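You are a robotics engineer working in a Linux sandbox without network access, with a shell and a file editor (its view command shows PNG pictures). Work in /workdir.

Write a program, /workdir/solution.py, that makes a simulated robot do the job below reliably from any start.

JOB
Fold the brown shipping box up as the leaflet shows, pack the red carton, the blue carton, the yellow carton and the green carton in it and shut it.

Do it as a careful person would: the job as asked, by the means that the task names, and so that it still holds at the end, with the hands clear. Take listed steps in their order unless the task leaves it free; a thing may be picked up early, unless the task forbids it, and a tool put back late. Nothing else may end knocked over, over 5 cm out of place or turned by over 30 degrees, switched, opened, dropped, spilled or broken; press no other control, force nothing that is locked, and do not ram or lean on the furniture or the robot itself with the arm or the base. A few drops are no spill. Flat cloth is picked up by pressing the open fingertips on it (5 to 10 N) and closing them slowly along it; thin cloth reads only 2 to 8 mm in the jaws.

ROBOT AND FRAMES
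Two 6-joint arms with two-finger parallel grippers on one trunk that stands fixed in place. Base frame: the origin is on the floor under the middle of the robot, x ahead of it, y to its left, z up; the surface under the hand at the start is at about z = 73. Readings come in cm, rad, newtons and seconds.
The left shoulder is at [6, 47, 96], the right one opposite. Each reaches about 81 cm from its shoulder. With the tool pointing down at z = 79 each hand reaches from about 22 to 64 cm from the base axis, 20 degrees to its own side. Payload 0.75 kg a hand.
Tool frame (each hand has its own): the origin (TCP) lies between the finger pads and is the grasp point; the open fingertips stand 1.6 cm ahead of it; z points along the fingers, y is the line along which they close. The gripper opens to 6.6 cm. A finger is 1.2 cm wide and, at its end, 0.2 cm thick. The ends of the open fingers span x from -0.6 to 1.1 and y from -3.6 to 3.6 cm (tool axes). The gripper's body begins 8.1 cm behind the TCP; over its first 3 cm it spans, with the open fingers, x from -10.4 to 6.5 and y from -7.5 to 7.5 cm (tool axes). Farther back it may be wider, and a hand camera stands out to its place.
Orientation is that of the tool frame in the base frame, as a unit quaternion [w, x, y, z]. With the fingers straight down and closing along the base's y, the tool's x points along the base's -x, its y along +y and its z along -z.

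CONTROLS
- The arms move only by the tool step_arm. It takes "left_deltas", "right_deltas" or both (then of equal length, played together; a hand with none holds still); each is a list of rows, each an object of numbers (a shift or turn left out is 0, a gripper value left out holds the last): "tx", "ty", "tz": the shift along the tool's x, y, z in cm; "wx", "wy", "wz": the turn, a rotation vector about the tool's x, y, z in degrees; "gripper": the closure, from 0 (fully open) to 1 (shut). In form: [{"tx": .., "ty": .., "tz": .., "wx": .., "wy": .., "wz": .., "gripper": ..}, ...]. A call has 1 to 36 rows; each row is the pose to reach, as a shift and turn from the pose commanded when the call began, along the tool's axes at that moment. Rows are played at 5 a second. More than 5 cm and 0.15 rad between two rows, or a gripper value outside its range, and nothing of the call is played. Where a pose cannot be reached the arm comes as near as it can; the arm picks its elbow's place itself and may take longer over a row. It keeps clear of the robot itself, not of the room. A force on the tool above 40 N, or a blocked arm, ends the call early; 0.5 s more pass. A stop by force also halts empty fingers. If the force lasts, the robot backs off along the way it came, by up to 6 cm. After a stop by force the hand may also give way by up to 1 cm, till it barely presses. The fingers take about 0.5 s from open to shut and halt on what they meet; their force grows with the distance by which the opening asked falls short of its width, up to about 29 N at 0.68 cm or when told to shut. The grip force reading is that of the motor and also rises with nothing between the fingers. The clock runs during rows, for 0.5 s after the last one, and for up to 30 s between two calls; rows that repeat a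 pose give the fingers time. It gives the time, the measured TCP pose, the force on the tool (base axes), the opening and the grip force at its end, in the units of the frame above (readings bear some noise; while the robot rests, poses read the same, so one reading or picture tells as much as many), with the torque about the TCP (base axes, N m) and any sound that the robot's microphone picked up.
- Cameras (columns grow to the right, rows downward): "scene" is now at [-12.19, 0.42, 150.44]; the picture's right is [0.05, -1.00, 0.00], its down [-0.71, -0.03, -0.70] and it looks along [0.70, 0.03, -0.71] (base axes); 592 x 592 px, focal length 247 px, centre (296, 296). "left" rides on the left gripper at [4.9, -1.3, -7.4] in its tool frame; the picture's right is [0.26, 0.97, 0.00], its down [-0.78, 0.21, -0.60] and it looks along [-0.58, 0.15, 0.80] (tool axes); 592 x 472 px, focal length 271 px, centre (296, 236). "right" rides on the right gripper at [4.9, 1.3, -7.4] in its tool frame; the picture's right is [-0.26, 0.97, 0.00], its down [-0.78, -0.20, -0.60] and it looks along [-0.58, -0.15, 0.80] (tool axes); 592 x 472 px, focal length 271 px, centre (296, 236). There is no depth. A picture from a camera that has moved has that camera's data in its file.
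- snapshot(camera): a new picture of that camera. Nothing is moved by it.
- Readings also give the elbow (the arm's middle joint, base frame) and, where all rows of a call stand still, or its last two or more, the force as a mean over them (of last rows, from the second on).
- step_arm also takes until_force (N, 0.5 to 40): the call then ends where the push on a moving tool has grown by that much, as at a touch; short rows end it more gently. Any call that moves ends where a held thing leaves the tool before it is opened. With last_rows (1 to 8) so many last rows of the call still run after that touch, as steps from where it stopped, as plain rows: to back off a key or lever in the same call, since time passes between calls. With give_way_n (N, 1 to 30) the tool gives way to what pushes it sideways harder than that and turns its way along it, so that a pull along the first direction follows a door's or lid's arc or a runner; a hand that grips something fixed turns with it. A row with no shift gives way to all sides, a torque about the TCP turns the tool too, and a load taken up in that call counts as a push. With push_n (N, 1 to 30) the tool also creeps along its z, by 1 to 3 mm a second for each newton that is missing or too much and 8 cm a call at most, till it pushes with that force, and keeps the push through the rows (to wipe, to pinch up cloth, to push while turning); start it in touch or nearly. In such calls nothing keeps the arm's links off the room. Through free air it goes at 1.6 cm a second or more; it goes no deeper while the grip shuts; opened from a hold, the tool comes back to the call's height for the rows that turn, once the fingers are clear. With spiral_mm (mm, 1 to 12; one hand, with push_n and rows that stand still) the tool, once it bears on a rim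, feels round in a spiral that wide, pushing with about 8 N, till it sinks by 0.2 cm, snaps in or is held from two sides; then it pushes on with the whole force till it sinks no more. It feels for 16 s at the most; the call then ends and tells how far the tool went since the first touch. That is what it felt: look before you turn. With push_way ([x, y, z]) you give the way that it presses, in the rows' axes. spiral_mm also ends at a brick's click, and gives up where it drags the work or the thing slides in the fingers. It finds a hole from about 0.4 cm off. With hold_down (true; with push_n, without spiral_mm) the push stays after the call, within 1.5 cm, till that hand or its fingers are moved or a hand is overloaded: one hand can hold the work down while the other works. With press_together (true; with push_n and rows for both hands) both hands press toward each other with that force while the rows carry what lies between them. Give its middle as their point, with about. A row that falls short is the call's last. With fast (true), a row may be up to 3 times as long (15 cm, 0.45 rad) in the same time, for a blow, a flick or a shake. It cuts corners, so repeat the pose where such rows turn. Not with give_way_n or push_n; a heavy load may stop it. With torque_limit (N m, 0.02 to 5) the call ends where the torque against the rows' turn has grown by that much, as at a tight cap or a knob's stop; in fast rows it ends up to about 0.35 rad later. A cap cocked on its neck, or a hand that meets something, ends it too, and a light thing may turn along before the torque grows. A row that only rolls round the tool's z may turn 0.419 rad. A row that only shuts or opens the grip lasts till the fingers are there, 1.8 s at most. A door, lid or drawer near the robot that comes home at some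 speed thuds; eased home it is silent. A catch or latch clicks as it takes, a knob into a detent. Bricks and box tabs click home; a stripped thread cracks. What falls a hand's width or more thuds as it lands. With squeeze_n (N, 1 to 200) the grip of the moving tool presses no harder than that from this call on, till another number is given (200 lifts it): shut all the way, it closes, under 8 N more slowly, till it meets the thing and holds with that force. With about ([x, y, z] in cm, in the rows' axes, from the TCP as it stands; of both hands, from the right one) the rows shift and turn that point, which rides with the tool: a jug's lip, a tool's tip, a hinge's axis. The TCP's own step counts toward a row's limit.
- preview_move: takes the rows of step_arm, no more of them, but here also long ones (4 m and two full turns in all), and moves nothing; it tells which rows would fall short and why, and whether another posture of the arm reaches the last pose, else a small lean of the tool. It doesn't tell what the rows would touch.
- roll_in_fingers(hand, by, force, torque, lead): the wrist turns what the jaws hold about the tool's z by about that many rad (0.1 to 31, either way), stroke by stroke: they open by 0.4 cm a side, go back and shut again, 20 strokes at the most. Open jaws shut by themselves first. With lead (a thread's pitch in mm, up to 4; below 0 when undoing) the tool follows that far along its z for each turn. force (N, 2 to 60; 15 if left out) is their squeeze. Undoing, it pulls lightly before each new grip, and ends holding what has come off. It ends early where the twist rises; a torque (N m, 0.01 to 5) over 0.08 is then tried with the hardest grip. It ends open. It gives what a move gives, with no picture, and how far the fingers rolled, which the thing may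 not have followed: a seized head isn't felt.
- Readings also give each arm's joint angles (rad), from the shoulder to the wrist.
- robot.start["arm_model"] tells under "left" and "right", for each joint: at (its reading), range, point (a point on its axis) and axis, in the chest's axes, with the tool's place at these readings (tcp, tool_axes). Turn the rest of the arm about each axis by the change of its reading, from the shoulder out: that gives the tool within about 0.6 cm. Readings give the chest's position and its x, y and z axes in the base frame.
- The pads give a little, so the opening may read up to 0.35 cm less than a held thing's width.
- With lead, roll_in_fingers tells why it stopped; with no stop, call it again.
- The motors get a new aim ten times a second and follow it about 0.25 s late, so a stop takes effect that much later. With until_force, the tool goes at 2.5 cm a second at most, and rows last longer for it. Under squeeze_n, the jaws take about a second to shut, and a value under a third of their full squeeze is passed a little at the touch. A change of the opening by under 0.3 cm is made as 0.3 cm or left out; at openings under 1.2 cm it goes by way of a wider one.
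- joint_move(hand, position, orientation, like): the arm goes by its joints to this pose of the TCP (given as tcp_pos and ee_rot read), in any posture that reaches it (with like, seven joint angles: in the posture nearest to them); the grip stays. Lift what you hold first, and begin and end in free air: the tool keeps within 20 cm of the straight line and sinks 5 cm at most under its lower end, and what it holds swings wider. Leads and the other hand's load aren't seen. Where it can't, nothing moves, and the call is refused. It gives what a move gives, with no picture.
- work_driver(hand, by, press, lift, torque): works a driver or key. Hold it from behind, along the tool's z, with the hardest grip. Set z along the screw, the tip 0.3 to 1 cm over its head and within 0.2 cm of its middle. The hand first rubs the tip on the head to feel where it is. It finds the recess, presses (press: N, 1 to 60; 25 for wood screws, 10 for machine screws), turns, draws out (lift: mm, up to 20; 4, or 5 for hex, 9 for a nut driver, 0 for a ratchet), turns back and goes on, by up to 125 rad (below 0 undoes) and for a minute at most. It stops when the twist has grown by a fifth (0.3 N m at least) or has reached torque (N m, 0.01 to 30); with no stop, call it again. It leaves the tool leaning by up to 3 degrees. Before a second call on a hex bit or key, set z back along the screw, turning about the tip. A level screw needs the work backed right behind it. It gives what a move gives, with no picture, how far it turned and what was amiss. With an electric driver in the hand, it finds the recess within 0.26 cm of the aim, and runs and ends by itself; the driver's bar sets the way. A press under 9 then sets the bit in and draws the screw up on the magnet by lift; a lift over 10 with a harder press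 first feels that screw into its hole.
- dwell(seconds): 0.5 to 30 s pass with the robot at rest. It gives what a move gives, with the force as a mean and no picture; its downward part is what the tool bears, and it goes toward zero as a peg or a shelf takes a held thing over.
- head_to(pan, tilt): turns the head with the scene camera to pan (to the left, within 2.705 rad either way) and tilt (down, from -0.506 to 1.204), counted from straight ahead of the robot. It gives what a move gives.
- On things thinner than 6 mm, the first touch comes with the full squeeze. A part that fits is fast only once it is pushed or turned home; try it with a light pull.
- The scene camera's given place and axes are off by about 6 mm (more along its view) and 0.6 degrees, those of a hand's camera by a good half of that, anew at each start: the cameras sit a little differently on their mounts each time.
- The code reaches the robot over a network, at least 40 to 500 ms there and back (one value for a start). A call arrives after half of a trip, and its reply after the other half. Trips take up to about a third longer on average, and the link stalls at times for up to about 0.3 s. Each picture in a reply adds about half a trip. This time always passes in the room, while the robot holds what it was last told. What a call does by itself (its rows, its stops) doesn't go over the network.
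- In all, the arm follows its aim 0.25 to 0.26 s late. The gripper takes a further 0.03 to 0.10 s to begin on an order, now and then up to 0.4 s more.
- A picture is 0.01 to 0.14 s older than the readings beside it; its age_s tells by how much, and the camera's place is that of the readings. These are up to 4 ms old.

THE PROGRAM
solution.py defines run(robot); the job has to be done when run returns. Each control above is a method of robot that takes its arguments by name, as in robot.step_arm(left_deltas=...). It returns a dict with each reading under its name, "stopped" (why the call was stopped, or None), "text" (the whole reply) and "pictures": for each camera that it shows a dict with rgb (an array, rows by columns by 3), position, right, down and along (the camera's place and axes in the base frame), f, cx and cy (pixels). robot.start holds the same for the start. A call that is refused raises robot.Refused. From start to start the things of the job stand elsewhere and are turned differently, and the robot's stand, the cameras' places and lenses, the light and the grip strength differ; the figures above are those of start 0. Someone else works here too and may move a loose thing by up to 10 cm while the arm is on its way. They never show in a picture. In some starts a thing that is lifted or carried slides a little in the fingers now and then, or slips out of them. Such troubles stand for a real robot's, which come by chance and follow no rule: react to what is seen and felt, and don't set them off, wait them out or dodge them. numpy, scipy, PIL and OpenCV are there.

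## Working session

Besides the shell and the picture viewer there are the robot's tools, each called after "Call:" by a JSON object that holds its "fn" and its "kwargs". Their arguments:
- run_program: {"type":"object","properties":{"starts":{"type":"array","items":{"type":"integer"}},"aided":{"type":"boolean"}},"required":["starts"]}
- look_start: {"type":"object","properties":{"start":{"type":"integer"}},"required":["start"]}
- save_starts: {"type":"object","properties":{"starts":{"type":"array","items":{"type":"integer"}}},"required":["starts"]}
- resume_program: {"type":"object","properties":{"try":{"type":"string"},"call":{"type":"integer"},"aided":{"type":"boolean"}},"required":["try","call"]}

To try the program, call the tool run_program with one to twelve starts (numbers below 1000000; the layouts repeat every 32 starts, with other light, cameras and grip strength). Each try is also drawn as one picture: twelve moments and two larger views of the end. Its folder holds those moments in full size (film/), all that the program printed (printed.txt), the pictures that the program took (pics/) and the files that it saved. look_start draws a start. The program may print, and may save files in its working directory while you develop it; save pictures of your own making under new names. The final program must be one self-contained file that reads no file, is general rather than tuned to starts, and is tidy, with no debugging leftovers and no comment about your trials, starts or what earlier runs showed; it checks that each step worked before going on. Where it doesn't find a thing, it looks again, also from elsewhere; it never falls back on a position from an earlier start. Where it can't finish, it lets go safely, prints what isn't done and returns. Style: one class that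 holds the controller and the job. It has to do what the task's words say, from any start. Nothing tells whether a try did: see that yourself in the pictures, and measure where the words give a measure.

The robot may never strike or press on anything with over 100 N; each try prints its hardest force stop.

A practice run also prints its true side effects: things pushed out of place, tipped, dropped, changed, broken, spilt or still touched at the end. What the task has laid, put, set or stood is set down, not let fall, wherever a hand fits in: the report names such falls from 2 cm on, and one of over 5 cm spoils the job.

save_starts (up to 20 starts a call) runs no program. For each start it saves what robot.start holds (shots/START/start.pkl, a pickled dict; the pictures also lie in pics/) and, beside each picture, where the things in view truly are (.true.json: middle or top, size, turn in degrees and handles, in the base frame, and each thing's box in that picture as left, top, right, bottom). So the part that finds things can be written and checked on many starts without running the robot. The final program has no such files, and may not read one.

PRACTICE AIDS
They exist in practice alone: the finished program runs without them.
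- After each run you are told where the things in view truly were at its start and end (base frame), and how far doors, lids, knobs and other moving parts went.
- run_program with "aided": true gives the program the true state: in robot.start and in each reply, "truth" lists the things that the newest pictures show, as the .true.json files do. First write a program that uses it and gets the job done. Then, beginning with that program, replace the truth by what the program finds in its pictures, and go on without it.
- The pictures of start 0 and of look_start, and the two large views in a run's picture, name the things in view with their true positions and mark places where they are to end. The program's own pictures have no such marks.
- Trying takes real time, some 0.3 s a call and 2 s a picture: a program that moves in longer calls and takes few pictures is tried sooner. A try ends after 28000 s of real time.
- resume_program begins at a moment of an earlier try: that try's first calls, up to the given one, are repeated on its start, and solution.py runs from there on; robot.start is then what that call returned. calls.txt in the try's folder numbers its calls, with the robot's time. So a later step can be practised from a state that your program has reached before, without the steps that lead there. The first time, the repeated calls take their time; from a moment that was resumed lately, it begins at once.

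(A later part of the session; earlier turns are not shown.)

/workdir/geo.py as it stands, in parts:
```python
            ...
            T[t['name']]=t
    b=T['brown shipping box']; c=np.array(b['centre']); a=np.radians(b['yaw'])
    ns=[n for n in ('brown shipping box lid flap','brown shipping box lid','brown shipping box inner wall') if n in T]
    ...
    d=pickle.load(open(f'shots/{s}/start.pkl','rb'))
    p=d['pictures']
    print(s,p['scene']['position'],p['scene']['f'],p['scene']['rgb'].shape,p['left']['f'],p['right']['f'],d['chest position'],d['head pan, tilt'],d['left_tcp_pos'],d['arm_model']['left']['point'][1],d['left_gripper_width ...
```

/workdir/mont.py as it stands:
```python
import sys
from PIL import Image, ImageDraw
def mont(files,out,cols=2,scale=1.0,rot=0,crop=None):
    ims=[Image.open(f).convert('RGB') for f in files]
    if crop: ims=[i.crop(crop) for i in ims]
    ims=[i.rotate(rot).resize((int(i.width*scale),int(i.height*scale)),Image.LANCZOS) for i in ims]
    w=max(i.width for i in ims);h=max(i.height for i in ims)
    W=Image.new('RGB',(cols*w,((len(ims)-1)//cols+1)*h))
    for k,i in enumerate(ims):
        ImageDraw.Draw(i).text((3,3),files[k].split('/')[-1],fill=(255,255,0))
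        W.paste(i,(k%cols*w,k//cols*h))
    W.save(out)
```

```bash
cd /workdir; cat > lib.py <<'E'
import numpy as np, json, pickle, time
from scipy.spatial.transform import Rotation as Rot
np.set_printoptions(precision=2,suppress=True,linewidth=160)
H=('left','right')
def mat(q): return Rot.from_quat([q[1],q[2],q[3],q[0]]).as_matrix()
def quat(R):
    q=Rot.from_matrix(R).as_quat(); return [float(q[3]),float(q[0]),float(q[1]),float(q[2])]
def unit(v):
    v=np.array(v,float); return v/np.linalg.norm(v)
def rot(ax,deg): return Rot.from_rotvec(unit(ax)*np.radians(deg)).as_matrix()
def rvec(R): return Rot.from_matrix(R).as_rotvec()
X,Y,Z=np.eye(3)
DOWN=np.diag([-1.,1,-1])
def frame(z,y):
    z=unit(z); y=np.array(y,float); y=unit(y-z*(y@z)); return np.column_stack([np.cross(y,z),y,z])
class Kin:
    def __init__(s,m,chest):
        s.at=np.array(m['at']); s.rng=np.array(m['range']); s.pt=np.array(m['point'])+chest
        s.ax=np.array(m['axis']); s.tcp=np.array(m['tcp'])+chest
        U,_,V=np.linalg.svd(np.array(m['tool_axes']).T); s.R=U@V
        s.J=[0,1,3,4,5,6]
    def fk(s,q,full=False):
        R=np.eye(3); t=np.zeros(3); A=[];P=[]
        for j in s.J:
            a=unit(s.ax[j]); A.append(R@a); P.append(R@s.pt[j]+t)
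            Q=Rot.from_rotvec(a*(q[j]-s.at[j])).as_matrix()
            t=t+R@(s.pt[j]-Q@s.pt[j]); R=R@Q
        p=R@s.tcp+t
        if full: return p,R@s.R,np.array(A),np.array(P)
        return p,R@s.R
    def ik(s,p,R,q):
        q=np.array(q,float)
        for i in range(60):
            p0,R0,A,P=s.fk(q,True)
            e=np.r_[p-p0,20*rvec(R@R0.T)]
            if np.linalg.norm(e)<.01: break
            J=np.vstack([np.cross(A,p0-P).T,20*A.T])
            d=np.linalg.solve(J.T@J+.5*np.eye(6),J.T@e); d*=min(1,.4/abs(d).max())
            q[s.J]+=d; q=np.clip(q,s.rng[:,0],s.rng[:,1])
        return q,np.linalg.norm(e)
class Dev:
    def __init__(s,robot,cmd=None):
        s.robot=robot; s.r=dict(robot.start); s.log=[]; s.n=0
        s.cmd=cmd or {h:s.pose(h) for h in H}
    def pose(s,h): return np.array(s.r[h+'_tcp_pos']),mat(s.r[h+'_ee_rot'])
    def tip(s,h):
        p,R=s.pose(h); return p+1.6*R[:,2]
    def path(s,moves,step=2.5,ang=0.11,quiet=False,**kw):
        """moves: hand -> list of (tip, R, grip)"""
        seq={}
        n=max(len(v) for v in moves.values())
        cur={h:(s.cmd[h][0]+1.6*s.cmd[h][1][:,2],s.cmd[h][1]) for h in moves}
        for h in moves: seq[h]=[]
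        for k in range(n):
            W={h:moves[h][min(k,len(moves[h])-1)] for h in moves}
            m=1
            for h,w in W.items():
                m=max(m,int(np.ceil(max(np.linalg.norm(w[0]-cur[h][0])/step,np.linalg.norm(rvec(cur[h][1].T@w[1]))/ang))))
            for h,w in W.items():
                for i in range(1,m+1):
                    R=cur[h][1]@Rot.from_rotvec(rvec(cur[h][1].T@w[1])*i/m).as_matrix()
                    p=cur[h][0]+(w[0]-cur[h][0])*i/m
                    seq[h].append((p-1.6*R[:,2],R,w[2] if len(w)>2 else None))
                cur[h]=(np.array(w[0],float),w[1])
        N=len(next(iter(seq.values())))
        for a in range(0,N,36):
            args={}
            for h in seq:
                p0,R0=s.cmd[h]; rows=[]
                for p,R,g in seq[h][a:a+36]:
                    d=R0.T@(p-p0); w=np.degrees(rvec(R0.T@R))
                    row=dict(tx=d[0],ty=d[1],tz=d[2],wx=w[0],wy=w[1],wz=w[2])
                    if g is not None: row['gripper']=g
                    rows.append({k:float(v) for k,v in row.items()})
                args[h+'_deltas']=rows
            r=s.robot.step_arm(**args,**kw); s.n+=1; s.r=dict(r)
            odd=[l for l in r['text'].split('\n') if not l.startswith(('time','left_','right_','chest','head','left joints','right joints','truth'))]
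            if odd or r['stopped']: print('  !!',r['stopped'],odd)
            bad=r['stopped'] or any('out of reach' in l for l in odd)
            for h in seq:
                s.cmd[h]=seq[h][min(a+35,N-1)][:2] if not bad else s.pose(h)
            if bad: break
        if not quiet:
            for h in seq: s.show(h)
        return r
    def show(s,h):
        p,R=s.pose(h); c,C=s.cmd[h]
        print(f"#{s.n} t={s.r['time']} {h} tip",s.tip(h),'lag',s.tip(h)-c-1.6*C[:,2],'rot',np.degrees(rvec(R@C.T)),'F',s.r[h+'_contact_force'],'w',s.r[h+'_gripper_width'])
    def go(s,h,p,R=None,g=None,**kw):
        return s.path({h:[(np.array(p,float),s.cmd[h][1] if R is None else R,g)]},**kw)
    def ctip(s,h): return s.cmd[h][0]+1.6*s.cmd[h][1][:,2]
    def snap(s,c,tag=''):
        r=s.robot.snapshot(camera=c); s.n+=1
        s.truth={t['name'].replace('brown shipping box','').strip() or 'box':t for t in r.get('truth',[])}
        s.log.append(dict(n=s.n,cam=c,tag=tag,pic=r['pictures'][c],r={k:v for k,v in s.r.items() if k not in('pictures','text')},truth=s.truth))
        b=s.truth.get('box')
        print(f'#{s.n} snap',c,tag,b and (b['centre'],b['yaw'],b['tilt']),{k:t['now'] for k,t in s.truth.items() if 'now' in t})
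        return r['pictures'][c]
    def save(s): pickle.dump(s.log,open('log.pkl','wb'))
E
cat > solution.py <<'E'
import sys; sys.path.insert(0,'/workdir')
from lib import *
def run(robot):
    d=Dev(robot)
    T={t['name']:t for t in robot.start['truth']}
    b=T['brown shipping box']; B=rot(Z,b['yaw']); c=np.array(b['centre']); c[2]=73
    W=lambda *p:c+B@np.array(p,float)
    # right hand holds the base near the back wall
    Rr=frame([0.25,0.45,-1],[1,0,0])
    d.path({'right':[(W(2,6,8),Rr,0.3)],'left':[(W(16.5,-3,8),frame(-Z*1-B@X*0.7,B@X),0)]})
    d.snap('scene'); d.snap('left'); d.snap('right')
    d.go('right',W(2,6,2.0))
    for z in (1,0.5,0,-0.5,-1): d.go('right',W(2,6,z),step=.3)
    R=d.cmd['left'][1]; off=R[:,1]*3.3
    if off[2]>0: off=-off
    for z in (2,1,0.5,0,-0.5): d.go('left',W(16,-3,z)-off,step=1)
    d.snap('scene'); d.snap('left'); d.snap('right')
    for x in (15,14.5,14,13.5,13):
        d.go('left',W(x,-3,-0.2)-off,step=.3); d.snap('left')
    for x,z in ((13,1),(12.5,2),(12,3)):
        d.go('left',W(x,-3,z)-off,step=.3); d.snap('left')
    d.snap('scene'); d.snap('right')
    d.save()
E
```

```text
(no output)
```

Call:
{"fn": "run_program", "kwargs": {"starts": [0], "aided": true}}

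```text
start 0: the program ran to its end; ended at 41 s after 36 calls; force stops 0; side effects: spares parcel is still touched; picture: runs/004_start0/film.png
truly, at the start (base frame, cm): brown shipping box middle [43.1, 3.1, 73.1], turned 161.0 degrees; red carton middle [51.0, 33.5, 74.2], turned -124.0 degrees; brown shipping box inside top [43.1, 3.0, 73.3], turned 161.0 degrees; blue carton middle [40.9, 43.4, 74.2], turned 110.0 degrees; yellow carton middle [37.6, -35.3, 73.9], turned 110.0 degrees; green carton middle [61.9, -40.6, 74.1], turned -74.0 degrees; brown shipping box lid middle [36.3, -16.4, 73.1], turned to 0.0 degrees (shut 90.0, open 0.0); brown shipping box back wall middle [39.6, -6.9, 73.1], turned to -0.0 degrees (shut 90.0, open 0.0); brown shipping box left lid wing middle [46.6, -20.3, 73.1], turned to 0.0 degrees (shut 90.0, open 0.0); brown shipping box right front ear middle [35.3, 17.2, 73.1], turned to -0.0 degrees (shut 90.0, open 0.0); brown shipping box lid flap middle [33.1, -25.4, 73.1], turned to 0.0 degrees (shut 90.0, open 0.0); brown shipping box left back ear middle [51.0, -10.8, 73.1], turned to 0.0 degrees (shut 90.0, open 0.0); brown shipping box right lid wing middle [25.8, -13.0, 73.1], turned to 0.0 degrees (shut 90.0, open 0.0); brown shipping box wall top middle [47.5, 15.7, 73.1], turned to -0.0 degrees (shut 90.0, open 0.0); brown shipping box front wall middle [46.6, 13.1, 73.1], turned to -0.0 degrees (shut 90.0, open 0.0); brown shipping box inner wall middle [48.4, 18.2, 73.1], turned to -0.0 degrees (shut 90.0, open 0.0)
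truly, at the end (base frame, cm): brown shipping box middle [44.6, 3.7, 73.1], turned 160.0 degrees; red carton middle [51.0, 33.5, 74.2], turned -124.0 degrees; brown shipping box inside top [44.6, 3.5, 73.3], turned 160.0 degrees; blue carton middle [40.9, 43.4, 74.2], turned 110.0 degrees; yellow carton middle [37.6, -35.3, 73.9], turned 110.0 degrees; green carton middle [61.9, -40.6, 74.1], turned -74.0 degrees; brown shipping box back wall middle [41.0, -6.2, 73.2], turned to 0.1 degrees (shut 90.0, open 0.0); brown shipping box right side middle [33.3, 7.9, 73.1], turned to 0.1 degrees (shut 90.0, open 0.0); brown shipping box right front ear middle [37.1, 17.9, 73.2], turned to 0.2 degrees (shut 90.0, open 0.0); brown shipping box right back ear middle [29.7, -2.0, 73.2], turned to 0.7 degrees (shut 90.0, open 0.0); brown shipping box lid middle [37.5, -15.7, 73.2], turned to -0.1 degrees (shut 90.0, open 0.0); brown shipping box left back ear middle [52.3, -10.4, 73.2], turned to 0.1 degrees (shut 90.0, open 0.0); brown shipping box front wall middle [48.3, 13.6, 73.2], turned to -0.0 degrees (shut 90.0, open 0.0); brown shipping box left side middle [56.0, -0.5, 73.2], turned to 0.0 degrees (shut 90.0, open 0.0); brown shipping box right lid wing middle [27.0, -12.1, 73.2], turned to 0.0 degrees (shut 90.0, open 0.0); brown shipping box wall top middle [49.3, 16.2, 73.2], turned to -0.0 degrees (shut 90.0, open 0.0)
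truly, parts that move: brown shipping box lid turns from 90 (shut) to 0 (open) degrees: 0 at the start, -0.2 to 0 on the way, -0.1 at the end; brown shipping box back wall turns from 90 (shut) to 0 (open) degrees: -0 at the start, -0 to 0.2 on the way, 0.1 at the end; brown shipping box left lid wing turns from 90 (shut) to 0 (open) degrees: 0 at the start, 0 to 0 on the way, -0 at the end; brown shipping box right front ear turns from 90 (shut) to 0 (open) degrees: -0 at the start, -0 to 0.2 on the way, 0.2 at the end; brown shipping box lid flap turns from 90 (shut) to 0 (open) degrees: 0 at the start, 0 to 0 on the way, 0 at the end; brown shipping box left back ear turns from 90 (shut) to 0 (open) degrees: 0 at the start, 0 to 0.1 on the way, 0.1 at the end; brown shipping box right lid wing turns from 90 (shut) to 0 (open) degrees: 0 at the start, 0 to 0 on the way, 0 at the end; brown shipping box wall top turns from 90 (shut) to 0 (open) degrees: -0 at the start, -0 to -0 on the way, -0 at the end
 'right front ear': 0.1, 'right back ear': 0.4, 'lid': -0.2, 'left back ear': 0.1, 'left side': 0.0, 'front wall': -0.0, 'right lid wing': -0.0, 'wall top': -0.0}
#25 t=30.6 left tip [33.47  9.03 74.86] lag [-0.33 -0.07  0.29] rot [ 0.61  0.09 -0.62] F [-12.6, 17.0, 18.6] w 6.59
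#26 snap left  ([44.3, 3.8, 73.1], 160.0, 0) {'right side': -0.1, 'back wall': 0.1, 'right front ear': 0.1, 'right back ear': 0.6, 'lid': -0.1, 'left back ear': 0.1, 'left side': 0.0, 'front wall': -0.0, 'right lid wing': 0.0, 'wall top': -0.0}
#27 t=32.4 left tip [33.81  8.85 74.86] lag [-0.47 -0.09  0.28] rot [ 0.7   0.22 -0.87] F [-15.6, 18.4, 20.0] w 6.59
#28 snap left  ([44.6, 3.6, 73.1], 160.0, 0) {'right side': -0.1, 'back wall': 0.1, 'right front ear': 0.2, 'right back ear': 0.7, 'lid': -0.1, 'left back ear': 0.1, 'left side': 0.0, 'front wall': -0.0, 'right lid wing': 0.0, 'wall top': -0.0, 'left lid wing': -0.0}
#29 t=34.8 left tip [33.85  8.84 74.88] lag [-0.43 -0.1  -0.89] rot [ 0.8   0.47 -0.67] F [-5.2, 3.0, 6.6] w 6.59
#30 snap left  ([44.6, 3.6, 73.1], 160.0, 0) {'right side': -0.0, 'back wall': 0.1, 'right front ear': 0.2, 'right back ear': 0.7, 'lid': -0.1, 'left back ear': 0.1, 'left side': 0.0, 'front wall': -0.0, 'right lid wing': 0.0, 'wall top': -0.0, 'left lid wing': -0.0}
#31 t=36.9 left tip [34.42  9.14 75.07] lag [-0.34  0.37 -1.7 ] rot [ 1.43  1.19 -0.45] F [-0.5, 0.6, -2.3] w 6.59
#32 snap left  ([44.6, 3.6, 73.1], 160.0, 0) {'right side': 0.1, 'back wall': 0.1, 'right front ear': 0.2, 'right back ear': 0.7, 'lid': -0.1, 'left back ear': 0.1, 'front wall': -0.0, 'left side': 0.0, 'right lid wing': 0.0, 'wall top': -0.0}
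#33 t=39.0 left tip [34.79  9.08 75.77] lag [-0.43  0.47 -2.  ] rot [ 1.72  1.36 -0.4 ] F [-0.7, 0.4, -3.8] w 6.59
#34 snap left  ([44.6, 3.7, 73.1], 160.0, 0) {'back wall': 0.1, 'right side': 0.1, 'right front ear': 0.2, 'right back ear': 0.7, 'lid': -0.1, 'left back ear': 0.1, 'front wall': -0.0, 'left side': 0.0, 'right lid wing': 0.0, 'wall top': -0.0}
#35 snap scene  ([44.6, 3.7, 73.1], 160.0, 0) {'back wall': 0.1, 'right side': 0.1, 'right front ear': 0.2, 'right back ear': 0.7, 'lid': -0.1, 'left back ear': 0.1, 'front wall': -0.0, 'left side': 0.0, 'right lid wing': 0.0, 'wall top': -0.0}
#36 snap right  ([44.6, 3.7, 73.1], 160.0, 0) {'back wall': 0.1, 'right side': 0.1, 'right front ear': 0.2, 'right back ear': 0.7, 'lid': -0.1, 'left back ear': 0.1, 'front wall': -0.0, 'left side': 0.0, 'right lid wing': 0.0, 'wall top': -0.0}
```

```bash
cd /workdir; d=runs/004_start0; cut -c1-200 $d/printed.txt; ls $d $d/pics | tr '\n' ' '; python3 -c "
from mont import *
import glob
f=sorted(glob.glob('$d/pics/*.png'))[3:]
mont([f[i] for i in (0,1,2,3,4,5,8,13,15)],'pics/a.png',3,1)
"
```

```text
  !! None ['left hand out of reach, approached as far as the arm can: row 15 (row 15: joint 6 at its end (1 is at the shoulder); short by 0.8 cm and 0.052 rad)']
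#1 t=3.7 right tip [39.55 -2.58 82.79] lag [-0.  0.  0.] rot [0. 0. 0.] F [1.9, 1.0, 2.5] w 4.59
#1 t=3.7 left tip [29.88 11.59 83.4 ] lag [-0.  0. -0.] rot [0. 0. 0.] F [1.1, 0.3, 1.9] w 6.59
#2 snap scene  ([43.1, 3.1, 73.1], 161.0, 0) {'back wall': -0.0, 'right side': 0.0, 'right front ear': -0.0, 'right back ear': 0.0, 'lid': 0.0, 'left back ear': 0.0, 'left side': 0.0, 'right lid wing'
#3 snap left  ([43.1, 3.1, 73.1], 161.0, 0) {'back wall': -0.0, 'right side': 0.0, 'right front ear': -0.0, 'right back ear': 0.0, 'lid': 0.0, 'left back ear': 0.0, 'left side': 0.0, 'right lid wing':
#4 snap right  ([43.1, 3.1, 73.1], 161.0, 0) {'back wall': -0.0, 'right side': 0.0, 'right front ear': -0.0, 'right back ear': 0.0, 'lid': 0.0, 'left side': 0.0, 'right lid wing': 0.0, 'front wall': -
#5 t=6.7 right tip [39.08 -2.23 74.48] lag [-0.17 -0.31 -0.52] rot [-0.47  0.2  -0.26] F [-1.4, -3.0, 2.3] w 4.59
#6 t=8.3 right tip [38.99 -2.19 73.66] lag [-0.26 -0.27 -0.34] rot [-0.47  0.2  -0.26] F [-3.1, -3.7, 3.1] w 4.59
#7 t=9.5 right tip [39.01 -2.11 73.62] lag [-0.24 -0.18  0.12] rot [-0.23  0.13 -0.25] F [-4.5, -5.5, 7.5] w 4.59
#8 t=10.8 right tip [39.19 -1.9  73.61] lag [-0.06  0.03  0.61] rot [ 0.21 -0.05 -0.49] F [-4.6, -7.3, 12.5] w 4.62
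#9 t=12.1 right tip [39.33 -1.65 73.61] lag [0.07 0.27 1.11] rot [ 0.73 -0.37 -0.5 ] F [-5.9, -8.4, 17.0] w 4.62
#10 t=13.4 right tip [39.52 -1.45 73.61] lag [0.26 0.47 1.61] rot [ 1.35 -0.76 -0.59] F [-7.1, -9.6, 21.4] w 4.59
  !! None ['left hand out of reach, approached as far as the arm can: row 2 (row 2: joint 6 at its end (1 is at the shoulder); short by 0.9 cm and 0.0 rad)']
#11 t=14.7 left tip [29.87 11.76 82.28] lag [ 0.  0. -0.] rot [0. 0. 0.] F [-1.0, 2.5, 1.3] w 6.59
  !! None ['left hand out of reach, approached as far as the arm can: row 2 (row 2: joint 6 at its end (1 is at the shoulder); short by 1.1 cm and 0.0 rad)']
#12 t=15.9 left tip [30.02 11.48 81.46] lag [-0.  0. -0.] rot [0. 0. 0.] F [-2.3, 3.8, 2.5] w 6.59
  !! None ['left hand out of reach, approached as far as the arm can: row 2 (row 2: joint 6 at its end (1 is at the shoulder); short by 1.1 cm and 0.0 rad)']
#13 t=17.1 left tip [30.33 11.17 80.69] lag [ 0. -0.  0.] rot [0. 0. 0.] F [-1.0, 3.6, 1.7] w 6.59
  !! None ['left hand out of reach, approached as far as the arm can: row 2 (row 2: joint 6 at its end (1 is at the shoulder); short by 1.0 cm and 0.0 rad)']
#14 t=18.3 left tip [30.55 11.01 79.94] lag [-0. -0.  0.] rot [0. 0. 0.] F [-1.9, 3.5, 1.7] w 6.59
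  !! None ['left hand out of reach, approached as far as the arm can: row 2 (row 2: joint 6 at its end (1 is at the shoulder); short by 1.1 cm and 0.0 rad)']
#15 t=19.6 left tip [30.76 10.8  79.13] lag [ 0. -0.  0.] rot [0. 0. 0.] F [-2.1, 3.5, 2.3] w 6.59
#16 snap scene  ([43.8, 4.0, 73.1], 160.0, 0) {'back wall': 0.2, 'right side': 0.1, 'right back ear': 0.1, 'right front ear': -0.0, 'lid': -0.2, 'left side': 0.0, 'right lid wing': 0.0, 'front wall': 
#17 snap left  ([43.8, 4.0, 73.1], 160.0, 0) {'back wall': 0.2, 'right side': 0.1, 'right back ear': 0.1, 'right front ear': -0.0, 'lid': -0.2, 'left side': 0.0, 'right lid wing': 0.0, 'front wall': -
#18 snap right  ([43.8, 4.0, 73.1], 160.0, 0) {'back wall': 0.2, 'right side': 0.1, 'right back ear': 0.1, 'right front ear': -0.0, 'lid': -0.2, 'left back ear': 0.1, 'left side': 0.0, 'right lid wing
  !! None ['left hand out of reach, approached as far as the arm can: row 8 (row 8: joint 6 at its end (1 is at the shoulder); short by 0.4 cm and 0.017 rad)']
#19 t=23.5 left tip [31.45 10.07 77.45] lag [-0.  0.  0.] rot [0. 0. 0.] F [-2.0, 3.6, 1.1] w 6.59
#20 snap left  ([43.9, 4.0, 73.1], 160.0, 0) {'back wall': 0.2, 'right side': 0.1, 'right back ear': 0.1, 'right front ear': -0.0, 'lid': -0.2, 'left back ear': 0.1, 'left side': 0.0, 'right lid wing'
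  !! None ['left hand out of reach, approached as far as the arm can: row 10 (row 10: joint 6 at its end (1 is at the shoulder); short by 0.4 cm and 0.017 rad)']
#21 t=26.8 left tip [32.73  9.61 75.23] lag [-0. -0.  0.] rot [0. 0. 0.] F [-2.2, 3.4, 3.1] w 6.59
#22 snap left  ([43.9, 4.1, 73.1], 160.0, 0) {'right side': 0.1, 'back wall': 0.2, 'right front ear': -0.0, 'right back ear': 0.1, 'lid': -0.2, 'left back ear': 0.1, 'left side': 0.0, 'front wall': -0
#23 t=28.9 left tip [33.14  9.26 74.87] lag [-0.19 -0.01  0.3 ] rot [ 0.31  0.1  -0.42] F [-10.7, 13.4, 14.9] w 6.59
#24 snap left  ([44.0, 4.0, 73.1], 160.0, 0) {'right side': -0.1, 'back wall': 0.2, 'right front ear': 0.1, 'right back ear': 0.4, 'lid': -0.2, 'left back ear': 0.1, 'left side': 0.0, 'front wall': -0
#25 t=30.6 left tip [33.47  9.03 74.86] lag [-0.33 -0.07  0.29] rot [ 0.61  0.09 -0.62] F [-12.6, 17.0, 18.6] w 6.59
#26 snap left  ([44.3, 3.8, 73.1], 160.0, 0) {'right side': -0.1, 'back wall': 0.1, 'right front ear': 0.1, 'right back ear': 0.6, 'lid': -0.1, 'left back ear': 0.1, 'left side': 0.0, 'front wall': -0
#27 t=32.4 left tip [33.81  8.85 74.86] lag [-0.47 -0.09  0.28] rot [ 0.7   0.22 -0.87] F [-15.6, 18.4, 20.0] w 6.59
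#28 snap left  ([44.6, 3.6, 73.1], 160.0, 0) {'right side': -0.1, 'back wall': 0.1, 'right front ear': 0.2, 'right back ear': 0.7, 'lid': -0.1, 'left back ear': 0.1, 'left side': 0.0, 'front wall': -0
#29 t=34.8 left tip [33.85  8.84 74.88] lag [-0.43 -0.1  -0.89] rot [ 0.8   0.47 -0.67] F [-5.2, 3.0, 6.6] w 6.59
#30 snap left  ([44.6, 3.6, 73.1], 160.0, 0) {'right side': -0.0, 'back wall': 0.1, 'right front ear': 0.2, 'right back ear': 0.7, 'lid': -0.1, 'left back ear': 0.1, 'left side': 0.0, 'front wall': -0
#31 t=36.9 left tip [34.42  9.14 75.07] lag [-0.34  0.37 -1.7 ] rot [ 1.43  1.19 -0.45] F [-0.5, 0.6, -2.3] w 6.59
#32 snap left  ([44.6, 3.6, 73.1], 160.0, 0) {'right side': 0.1, 'back wall': 0.1, 'right front ear': 0.2, 'right back ear': 0.7, 'lid': -0.1, 'left back ear': 0.1, 'front wall': -0.0, 'left side': 0.
#33 t=39.0 left tip [34.79  9.08 75.77] lag [-0.43  0.47 -2.  ] rot [ 1.72  1.36 -0.4 ] F [-0.7, 0.4, -3.8] w 6.59
#34 snap left  ([44.6, 3.7, 73.1], 160.0, 0) {'back wall': 0.1, 'right side': 0.1, 'right front ear': 0.2, 'right back ear': 0.7, 'lid': -0.1, 'left back ear': 0.1, 'front wall': -0.0, 'left side': 0.
#35 snap scene  ([44.6, 3.7, 73.1], 160.0, 0) {'back wall': 0.1, 'right side': 0.1, 'right front ear': 0.2, 'right back ear': 0.7, 'lid': -0.1, 'left back ear': 0.1, 'front wall': -0.0, 'left side': 0
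#36 snap right  ([44.6, 3.7, 73.1], 160.0, 0) {'back wall': 0.1, 'right side': 0.1, 'right front ear': 0.2, 'right back ear': 0.7, 'lid': -0.1, 'left back ear': 0.1, 'front wall': -0.0, 'left side': 0
runs/004_start0: calls.txt film film.png log.pkl pics printed.txt solution.py  runs/004_start0/pics: 000_left.json 000_left.png 000_right.json 000_right.png 000_scene.json 000_scene.png 002_scene.json 002_scene.png 003_left.json 003_left.png 004_right.json 004_right.png 018_scene.json 018_scene.png 019_left.json 019_left.png 020_right.json 020_right.png 022_left.json 022_left.png 025_left.json 025_left.png 027_left.json 027_left.png 029_left.json 029_left.png 032_left.json 032_left.png 034_left.json 034_left.png 036_left.json 036_left.png 039_left.json 039_left.png 040_scene.json 040_scene.png 041_right.json 041_right.png 
```

View /workdir/pics/a.png

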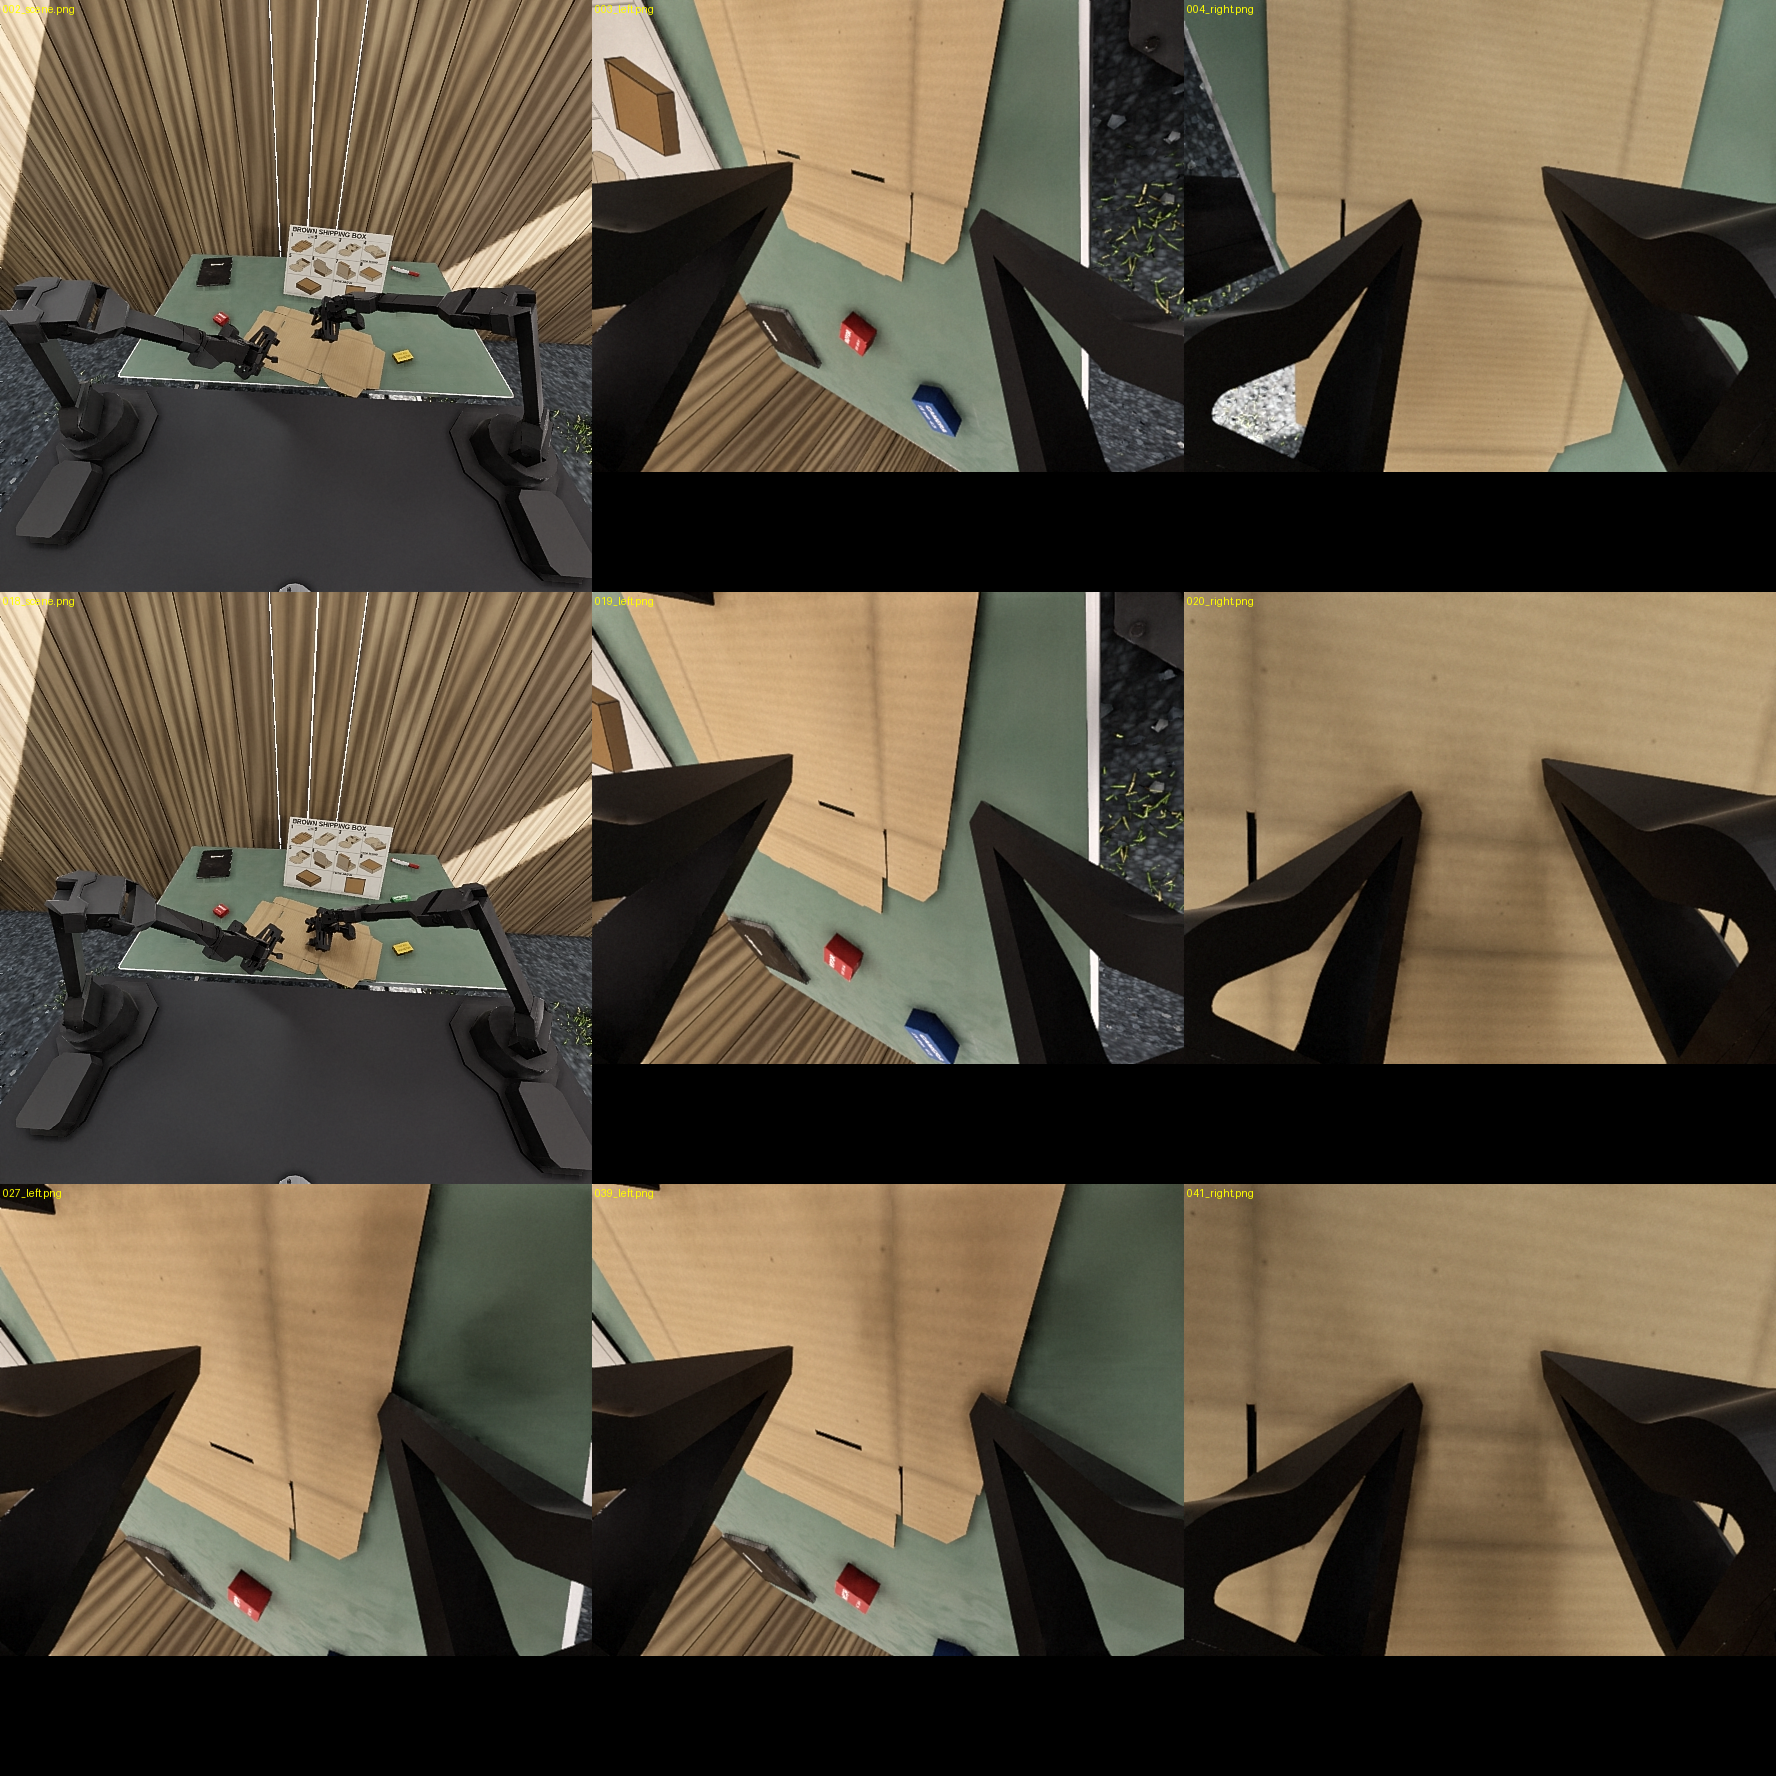

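```bash
cd /workdir; cat > t1.py <<'E'
from lib import *
st=pickle.load(open('shots/0/start.pkl','rb'))
L=pickle.load(open('runs/004_start0/log.pkl','rb'))
for h in H:
    K=Kin(st['arm_model'][h],np.array([0,0,96.]))
    for l in L[::2]:
        r=l['r']; q=np.array(r[h+'_joint angles']); p,R=K.fk(q)
        print(h,q,p-np.array(r[h+'_tcp_pos']),np.degrees(rvec(R@mat(r[h+'_ee_rot']).T)))
for l in L:
    if l['cam']!='scene':
        h=l['cam'];r=l['r'];R=mat(r[h+'_ee_rot']);p=np.array(r[h+'_tcp_pos']);P=l['pic']
        print(h,R.T@(P['position']-p),(R.T@P['right']).round(3).tolist(),(R.T@P['along']).round(3).tolist())
E
python3 t1.py
```

```text
left [ 1.17  0.25  0.    2.15 -0.92  0.49  3.06] [-0.06  0.04 -0.06] [ 0.04 -0.    0.02]
left [ 1.17  0.25  0.    2.15 -0.92  0.49  3.06] [-0.06  0.04 -0.06] [ 0.04 -0.    0.02]
left [ 1.14  0.39  0.    2.09 -0.94  0.43  3.07] [ 0.04 -0.02  0.06] [ 0.03 -0.02  0.07]
left [ 1.12  0.46  0.    2.04 -0.94  0.41  3.06] [ 0.02  0.02 -0.01] [ 0.06 -0.06  0.03]
left [ 1.09  0.56  0.    1.97 -0.96  0.38  3.04] [-0.02 -0.06  0.04] [-0.13  0.01 -0.09]
left [ 1.08  0.57  0.    1.94 -0.91  0.39  2.98] [-0.02 -0.02  0.02] [-0.08  0.02  0.07]
left [ 1.06  0.57  0.    1.92 -0.82  0.41  2.87] [ 0.02  0.07 -0.07] [0.13 0.02 0.13]
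left [ 1.05  0.56  0.    1.9  -0.77  0.43  2.81] [ 0.06 -0.02  0.08] [ 0.02 -0.14 -0.  ]
right [0.89 0.56 0.   1.58 0.19 0.56 2.25] [ 0.    0.03 -0.02] [ 0.03 -0.08 -0.03]
right [0.89 0.56 0.   1.58 0.19 0.56 2.25] [ 0.    0.03 -0.02] [ 0.03 -0.08 -0.03]
right [0.9  0.77 0.   1.57 0.29 0.33 2.17] [0.03 0.01 0.01] [0.01 0.   0.02]
right [0.9  0.77 0.   1.57 0.29 0.33 2.17] [ 0.06  0.01 -0.04] [ 0.   -0.01  0.  ]
right [0.9  0.77 0.   1.57 0.29 0.33 2.17] [-0.03  0.08  0.06] [-0.02 -0.01  0.09]
right [0.89 0.77 0.   1.57 0.29 0.33 2.16] [ 0.02 -0.04 -0.07] [-0.07  0.16 -0.01]
right [0.89 0.77 0.   1.57 0.29 0.33 2.16] [ 0.07  0.   -0.01] [ 0.01 -0.08 -0.06]
right [0.89 0.77 0.   1.57 0.29 0.33 2.16] [ 0.07 -0.02 -0.01] [ 0.01 -0.08 -0.06]
left [ 4.84 -1.23 -7.39] [0.255, 0.967, 0.003] [-0.577, 0.15, 0.803]
right [ 4.85  1.26 -7.26] [-0.258, 0.966, -0.004] [-0.578, -0.151, 0.802]
left [ 4.87 -1.33 -7.41] [0.255, 0.967, 0.0] [-0.577, 0.152, 0.802]
right [ 4.89  1.34 -7.32] [-0.256, 0.967, -0.001] [-0.577, -0.151, 0.803]
left [ 4.82 -1.29 -7.4 ] [0.256, 0.967, 0.002] [-0.578, 0.151, 0.802]
left [ 4.83 -1.33 -7.4 ] [0.255, 0.967, 0.001] [-0.576, 0.151, 0.803]
left [ 4.84 -1.33 -7.42] [0.255, 0.967, -0.001] [-0.576, 0.152, 0.803]
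left [ 4.8  -1.38 -7.4 ] [0.255, 0.967, -0.0] [-0.576, 0.152, 0.803]
left [ 4.82 -1.3  -7.42] [0.257, 0.966, 0.001] [-0.577, 0.152, 0.803]
left [ 4.82 -1.3  -7.43] [0.256, 0.967, -0.001] [-0.575, 0.153, 0.804]
left [ 4.86 -1.33 -7.39] [0.257, 0.966, 0.001] [-0.578, 0.153, 0.802]
left [ 4.83 -1.35 -7.42] [0.256, 0.967, 0.002] [-0.578, 0.152, 0.802]
right [ 4.87  1.3  -7.3 ] [-0.255, 0.967, -0.002] [-0.578, -0.15, 0.802]
```

```bash
cd /workdir; cat > solution.py <<'E'
import sys; sys.path.insert(0,'/workdir')
from lib import *
def run(robot):
    d=Dev(robot)
    T={t['name']:t for t in robot.start['truth']}
    b=T['brown shipping box']; B=rot(Z,b['yaw']); c=np.array(b['centre']); c[2]=73
    W=lambda *p:c+B@np.array(p,float)
    rng=np.random.default_rng(int(c[0]*10))
    rec=[]
    for h,sg in (('left',1),('right',-1)):
        o='right' if h=='left' else 'left'
        d.go(o,[25,-sg*38,100],DOWN)
        K=Kin(robot.start['arm_model'][h],np.array([0,0,96.]))
        k=0
        while k<24:
            tip=W(rng.uniform(-12,12),rng.uniform(-18,28),rng.uniform(4,16))
            if tip[0]>54: continue
            R=rot([*rng.normal(size=2),0],rng.uniform(0,45))@rot(Z,rng.uniform(-110,110))@DOWN
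            q=np.array(d.r[h+'_joint angles']); p0,R0=d.cmd[h]; ok=True
            for u in np.linspace(0,1,9):
                Ru=R0@Rot.from_rotvec(rvec(R0.T@R)*u).as_matrix()
                q,e=K.ik(d.ctip(h)*(1-u)+u*tip-1.6*Ru[:,2],Ru,q)
                if e>.05 or (np.minimum(q-K.rng[:,0],K.rng[:,1]-q)[K.J]<.15).any() or q[5]<.25: ok=False;break
            if not ok: continue
            cam=tip-1.6*R[:,2]+R@[4.9,-1.3*sg,-7.4]; al=R@unit([-.58,.15*sg,.8])
            if al[2]>-.6: continue
            hit=B.T@(cam+al*(73-cam[2])/al[2]-c)
            if abs(hit[0])>10 or not -14<hit[1]<28: continue
            k+=1
            q0=np.array(d.r[h+'_joint angles'])
            d.go(h,tip,R,quiet=True); rec.append((h,d.cmd[h],q0,d.r))
            d.snap(h)
            if k%2==0:
                for j in range(3):
                    q0=np.array(d.r[h+'_joint angles'])
                    d.go(h,d.ctip(h)+rng.normal(size=3)*[.7,.7,.5],quiet=True); rec.append((h,d.cmd[h],q0,d.r))
        d.go(h,[25,sg*38,100],DOWN)
        d.snap('scene')
    d.save(); pickle.dump((robot.start['arm_model'],[(a,b,c,{k:v for k,v in r.items() if k!='pictures'}) for a,b,c,r in rec]),open('rec.pkl','wb'))
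E
```

```text
(no output)
```

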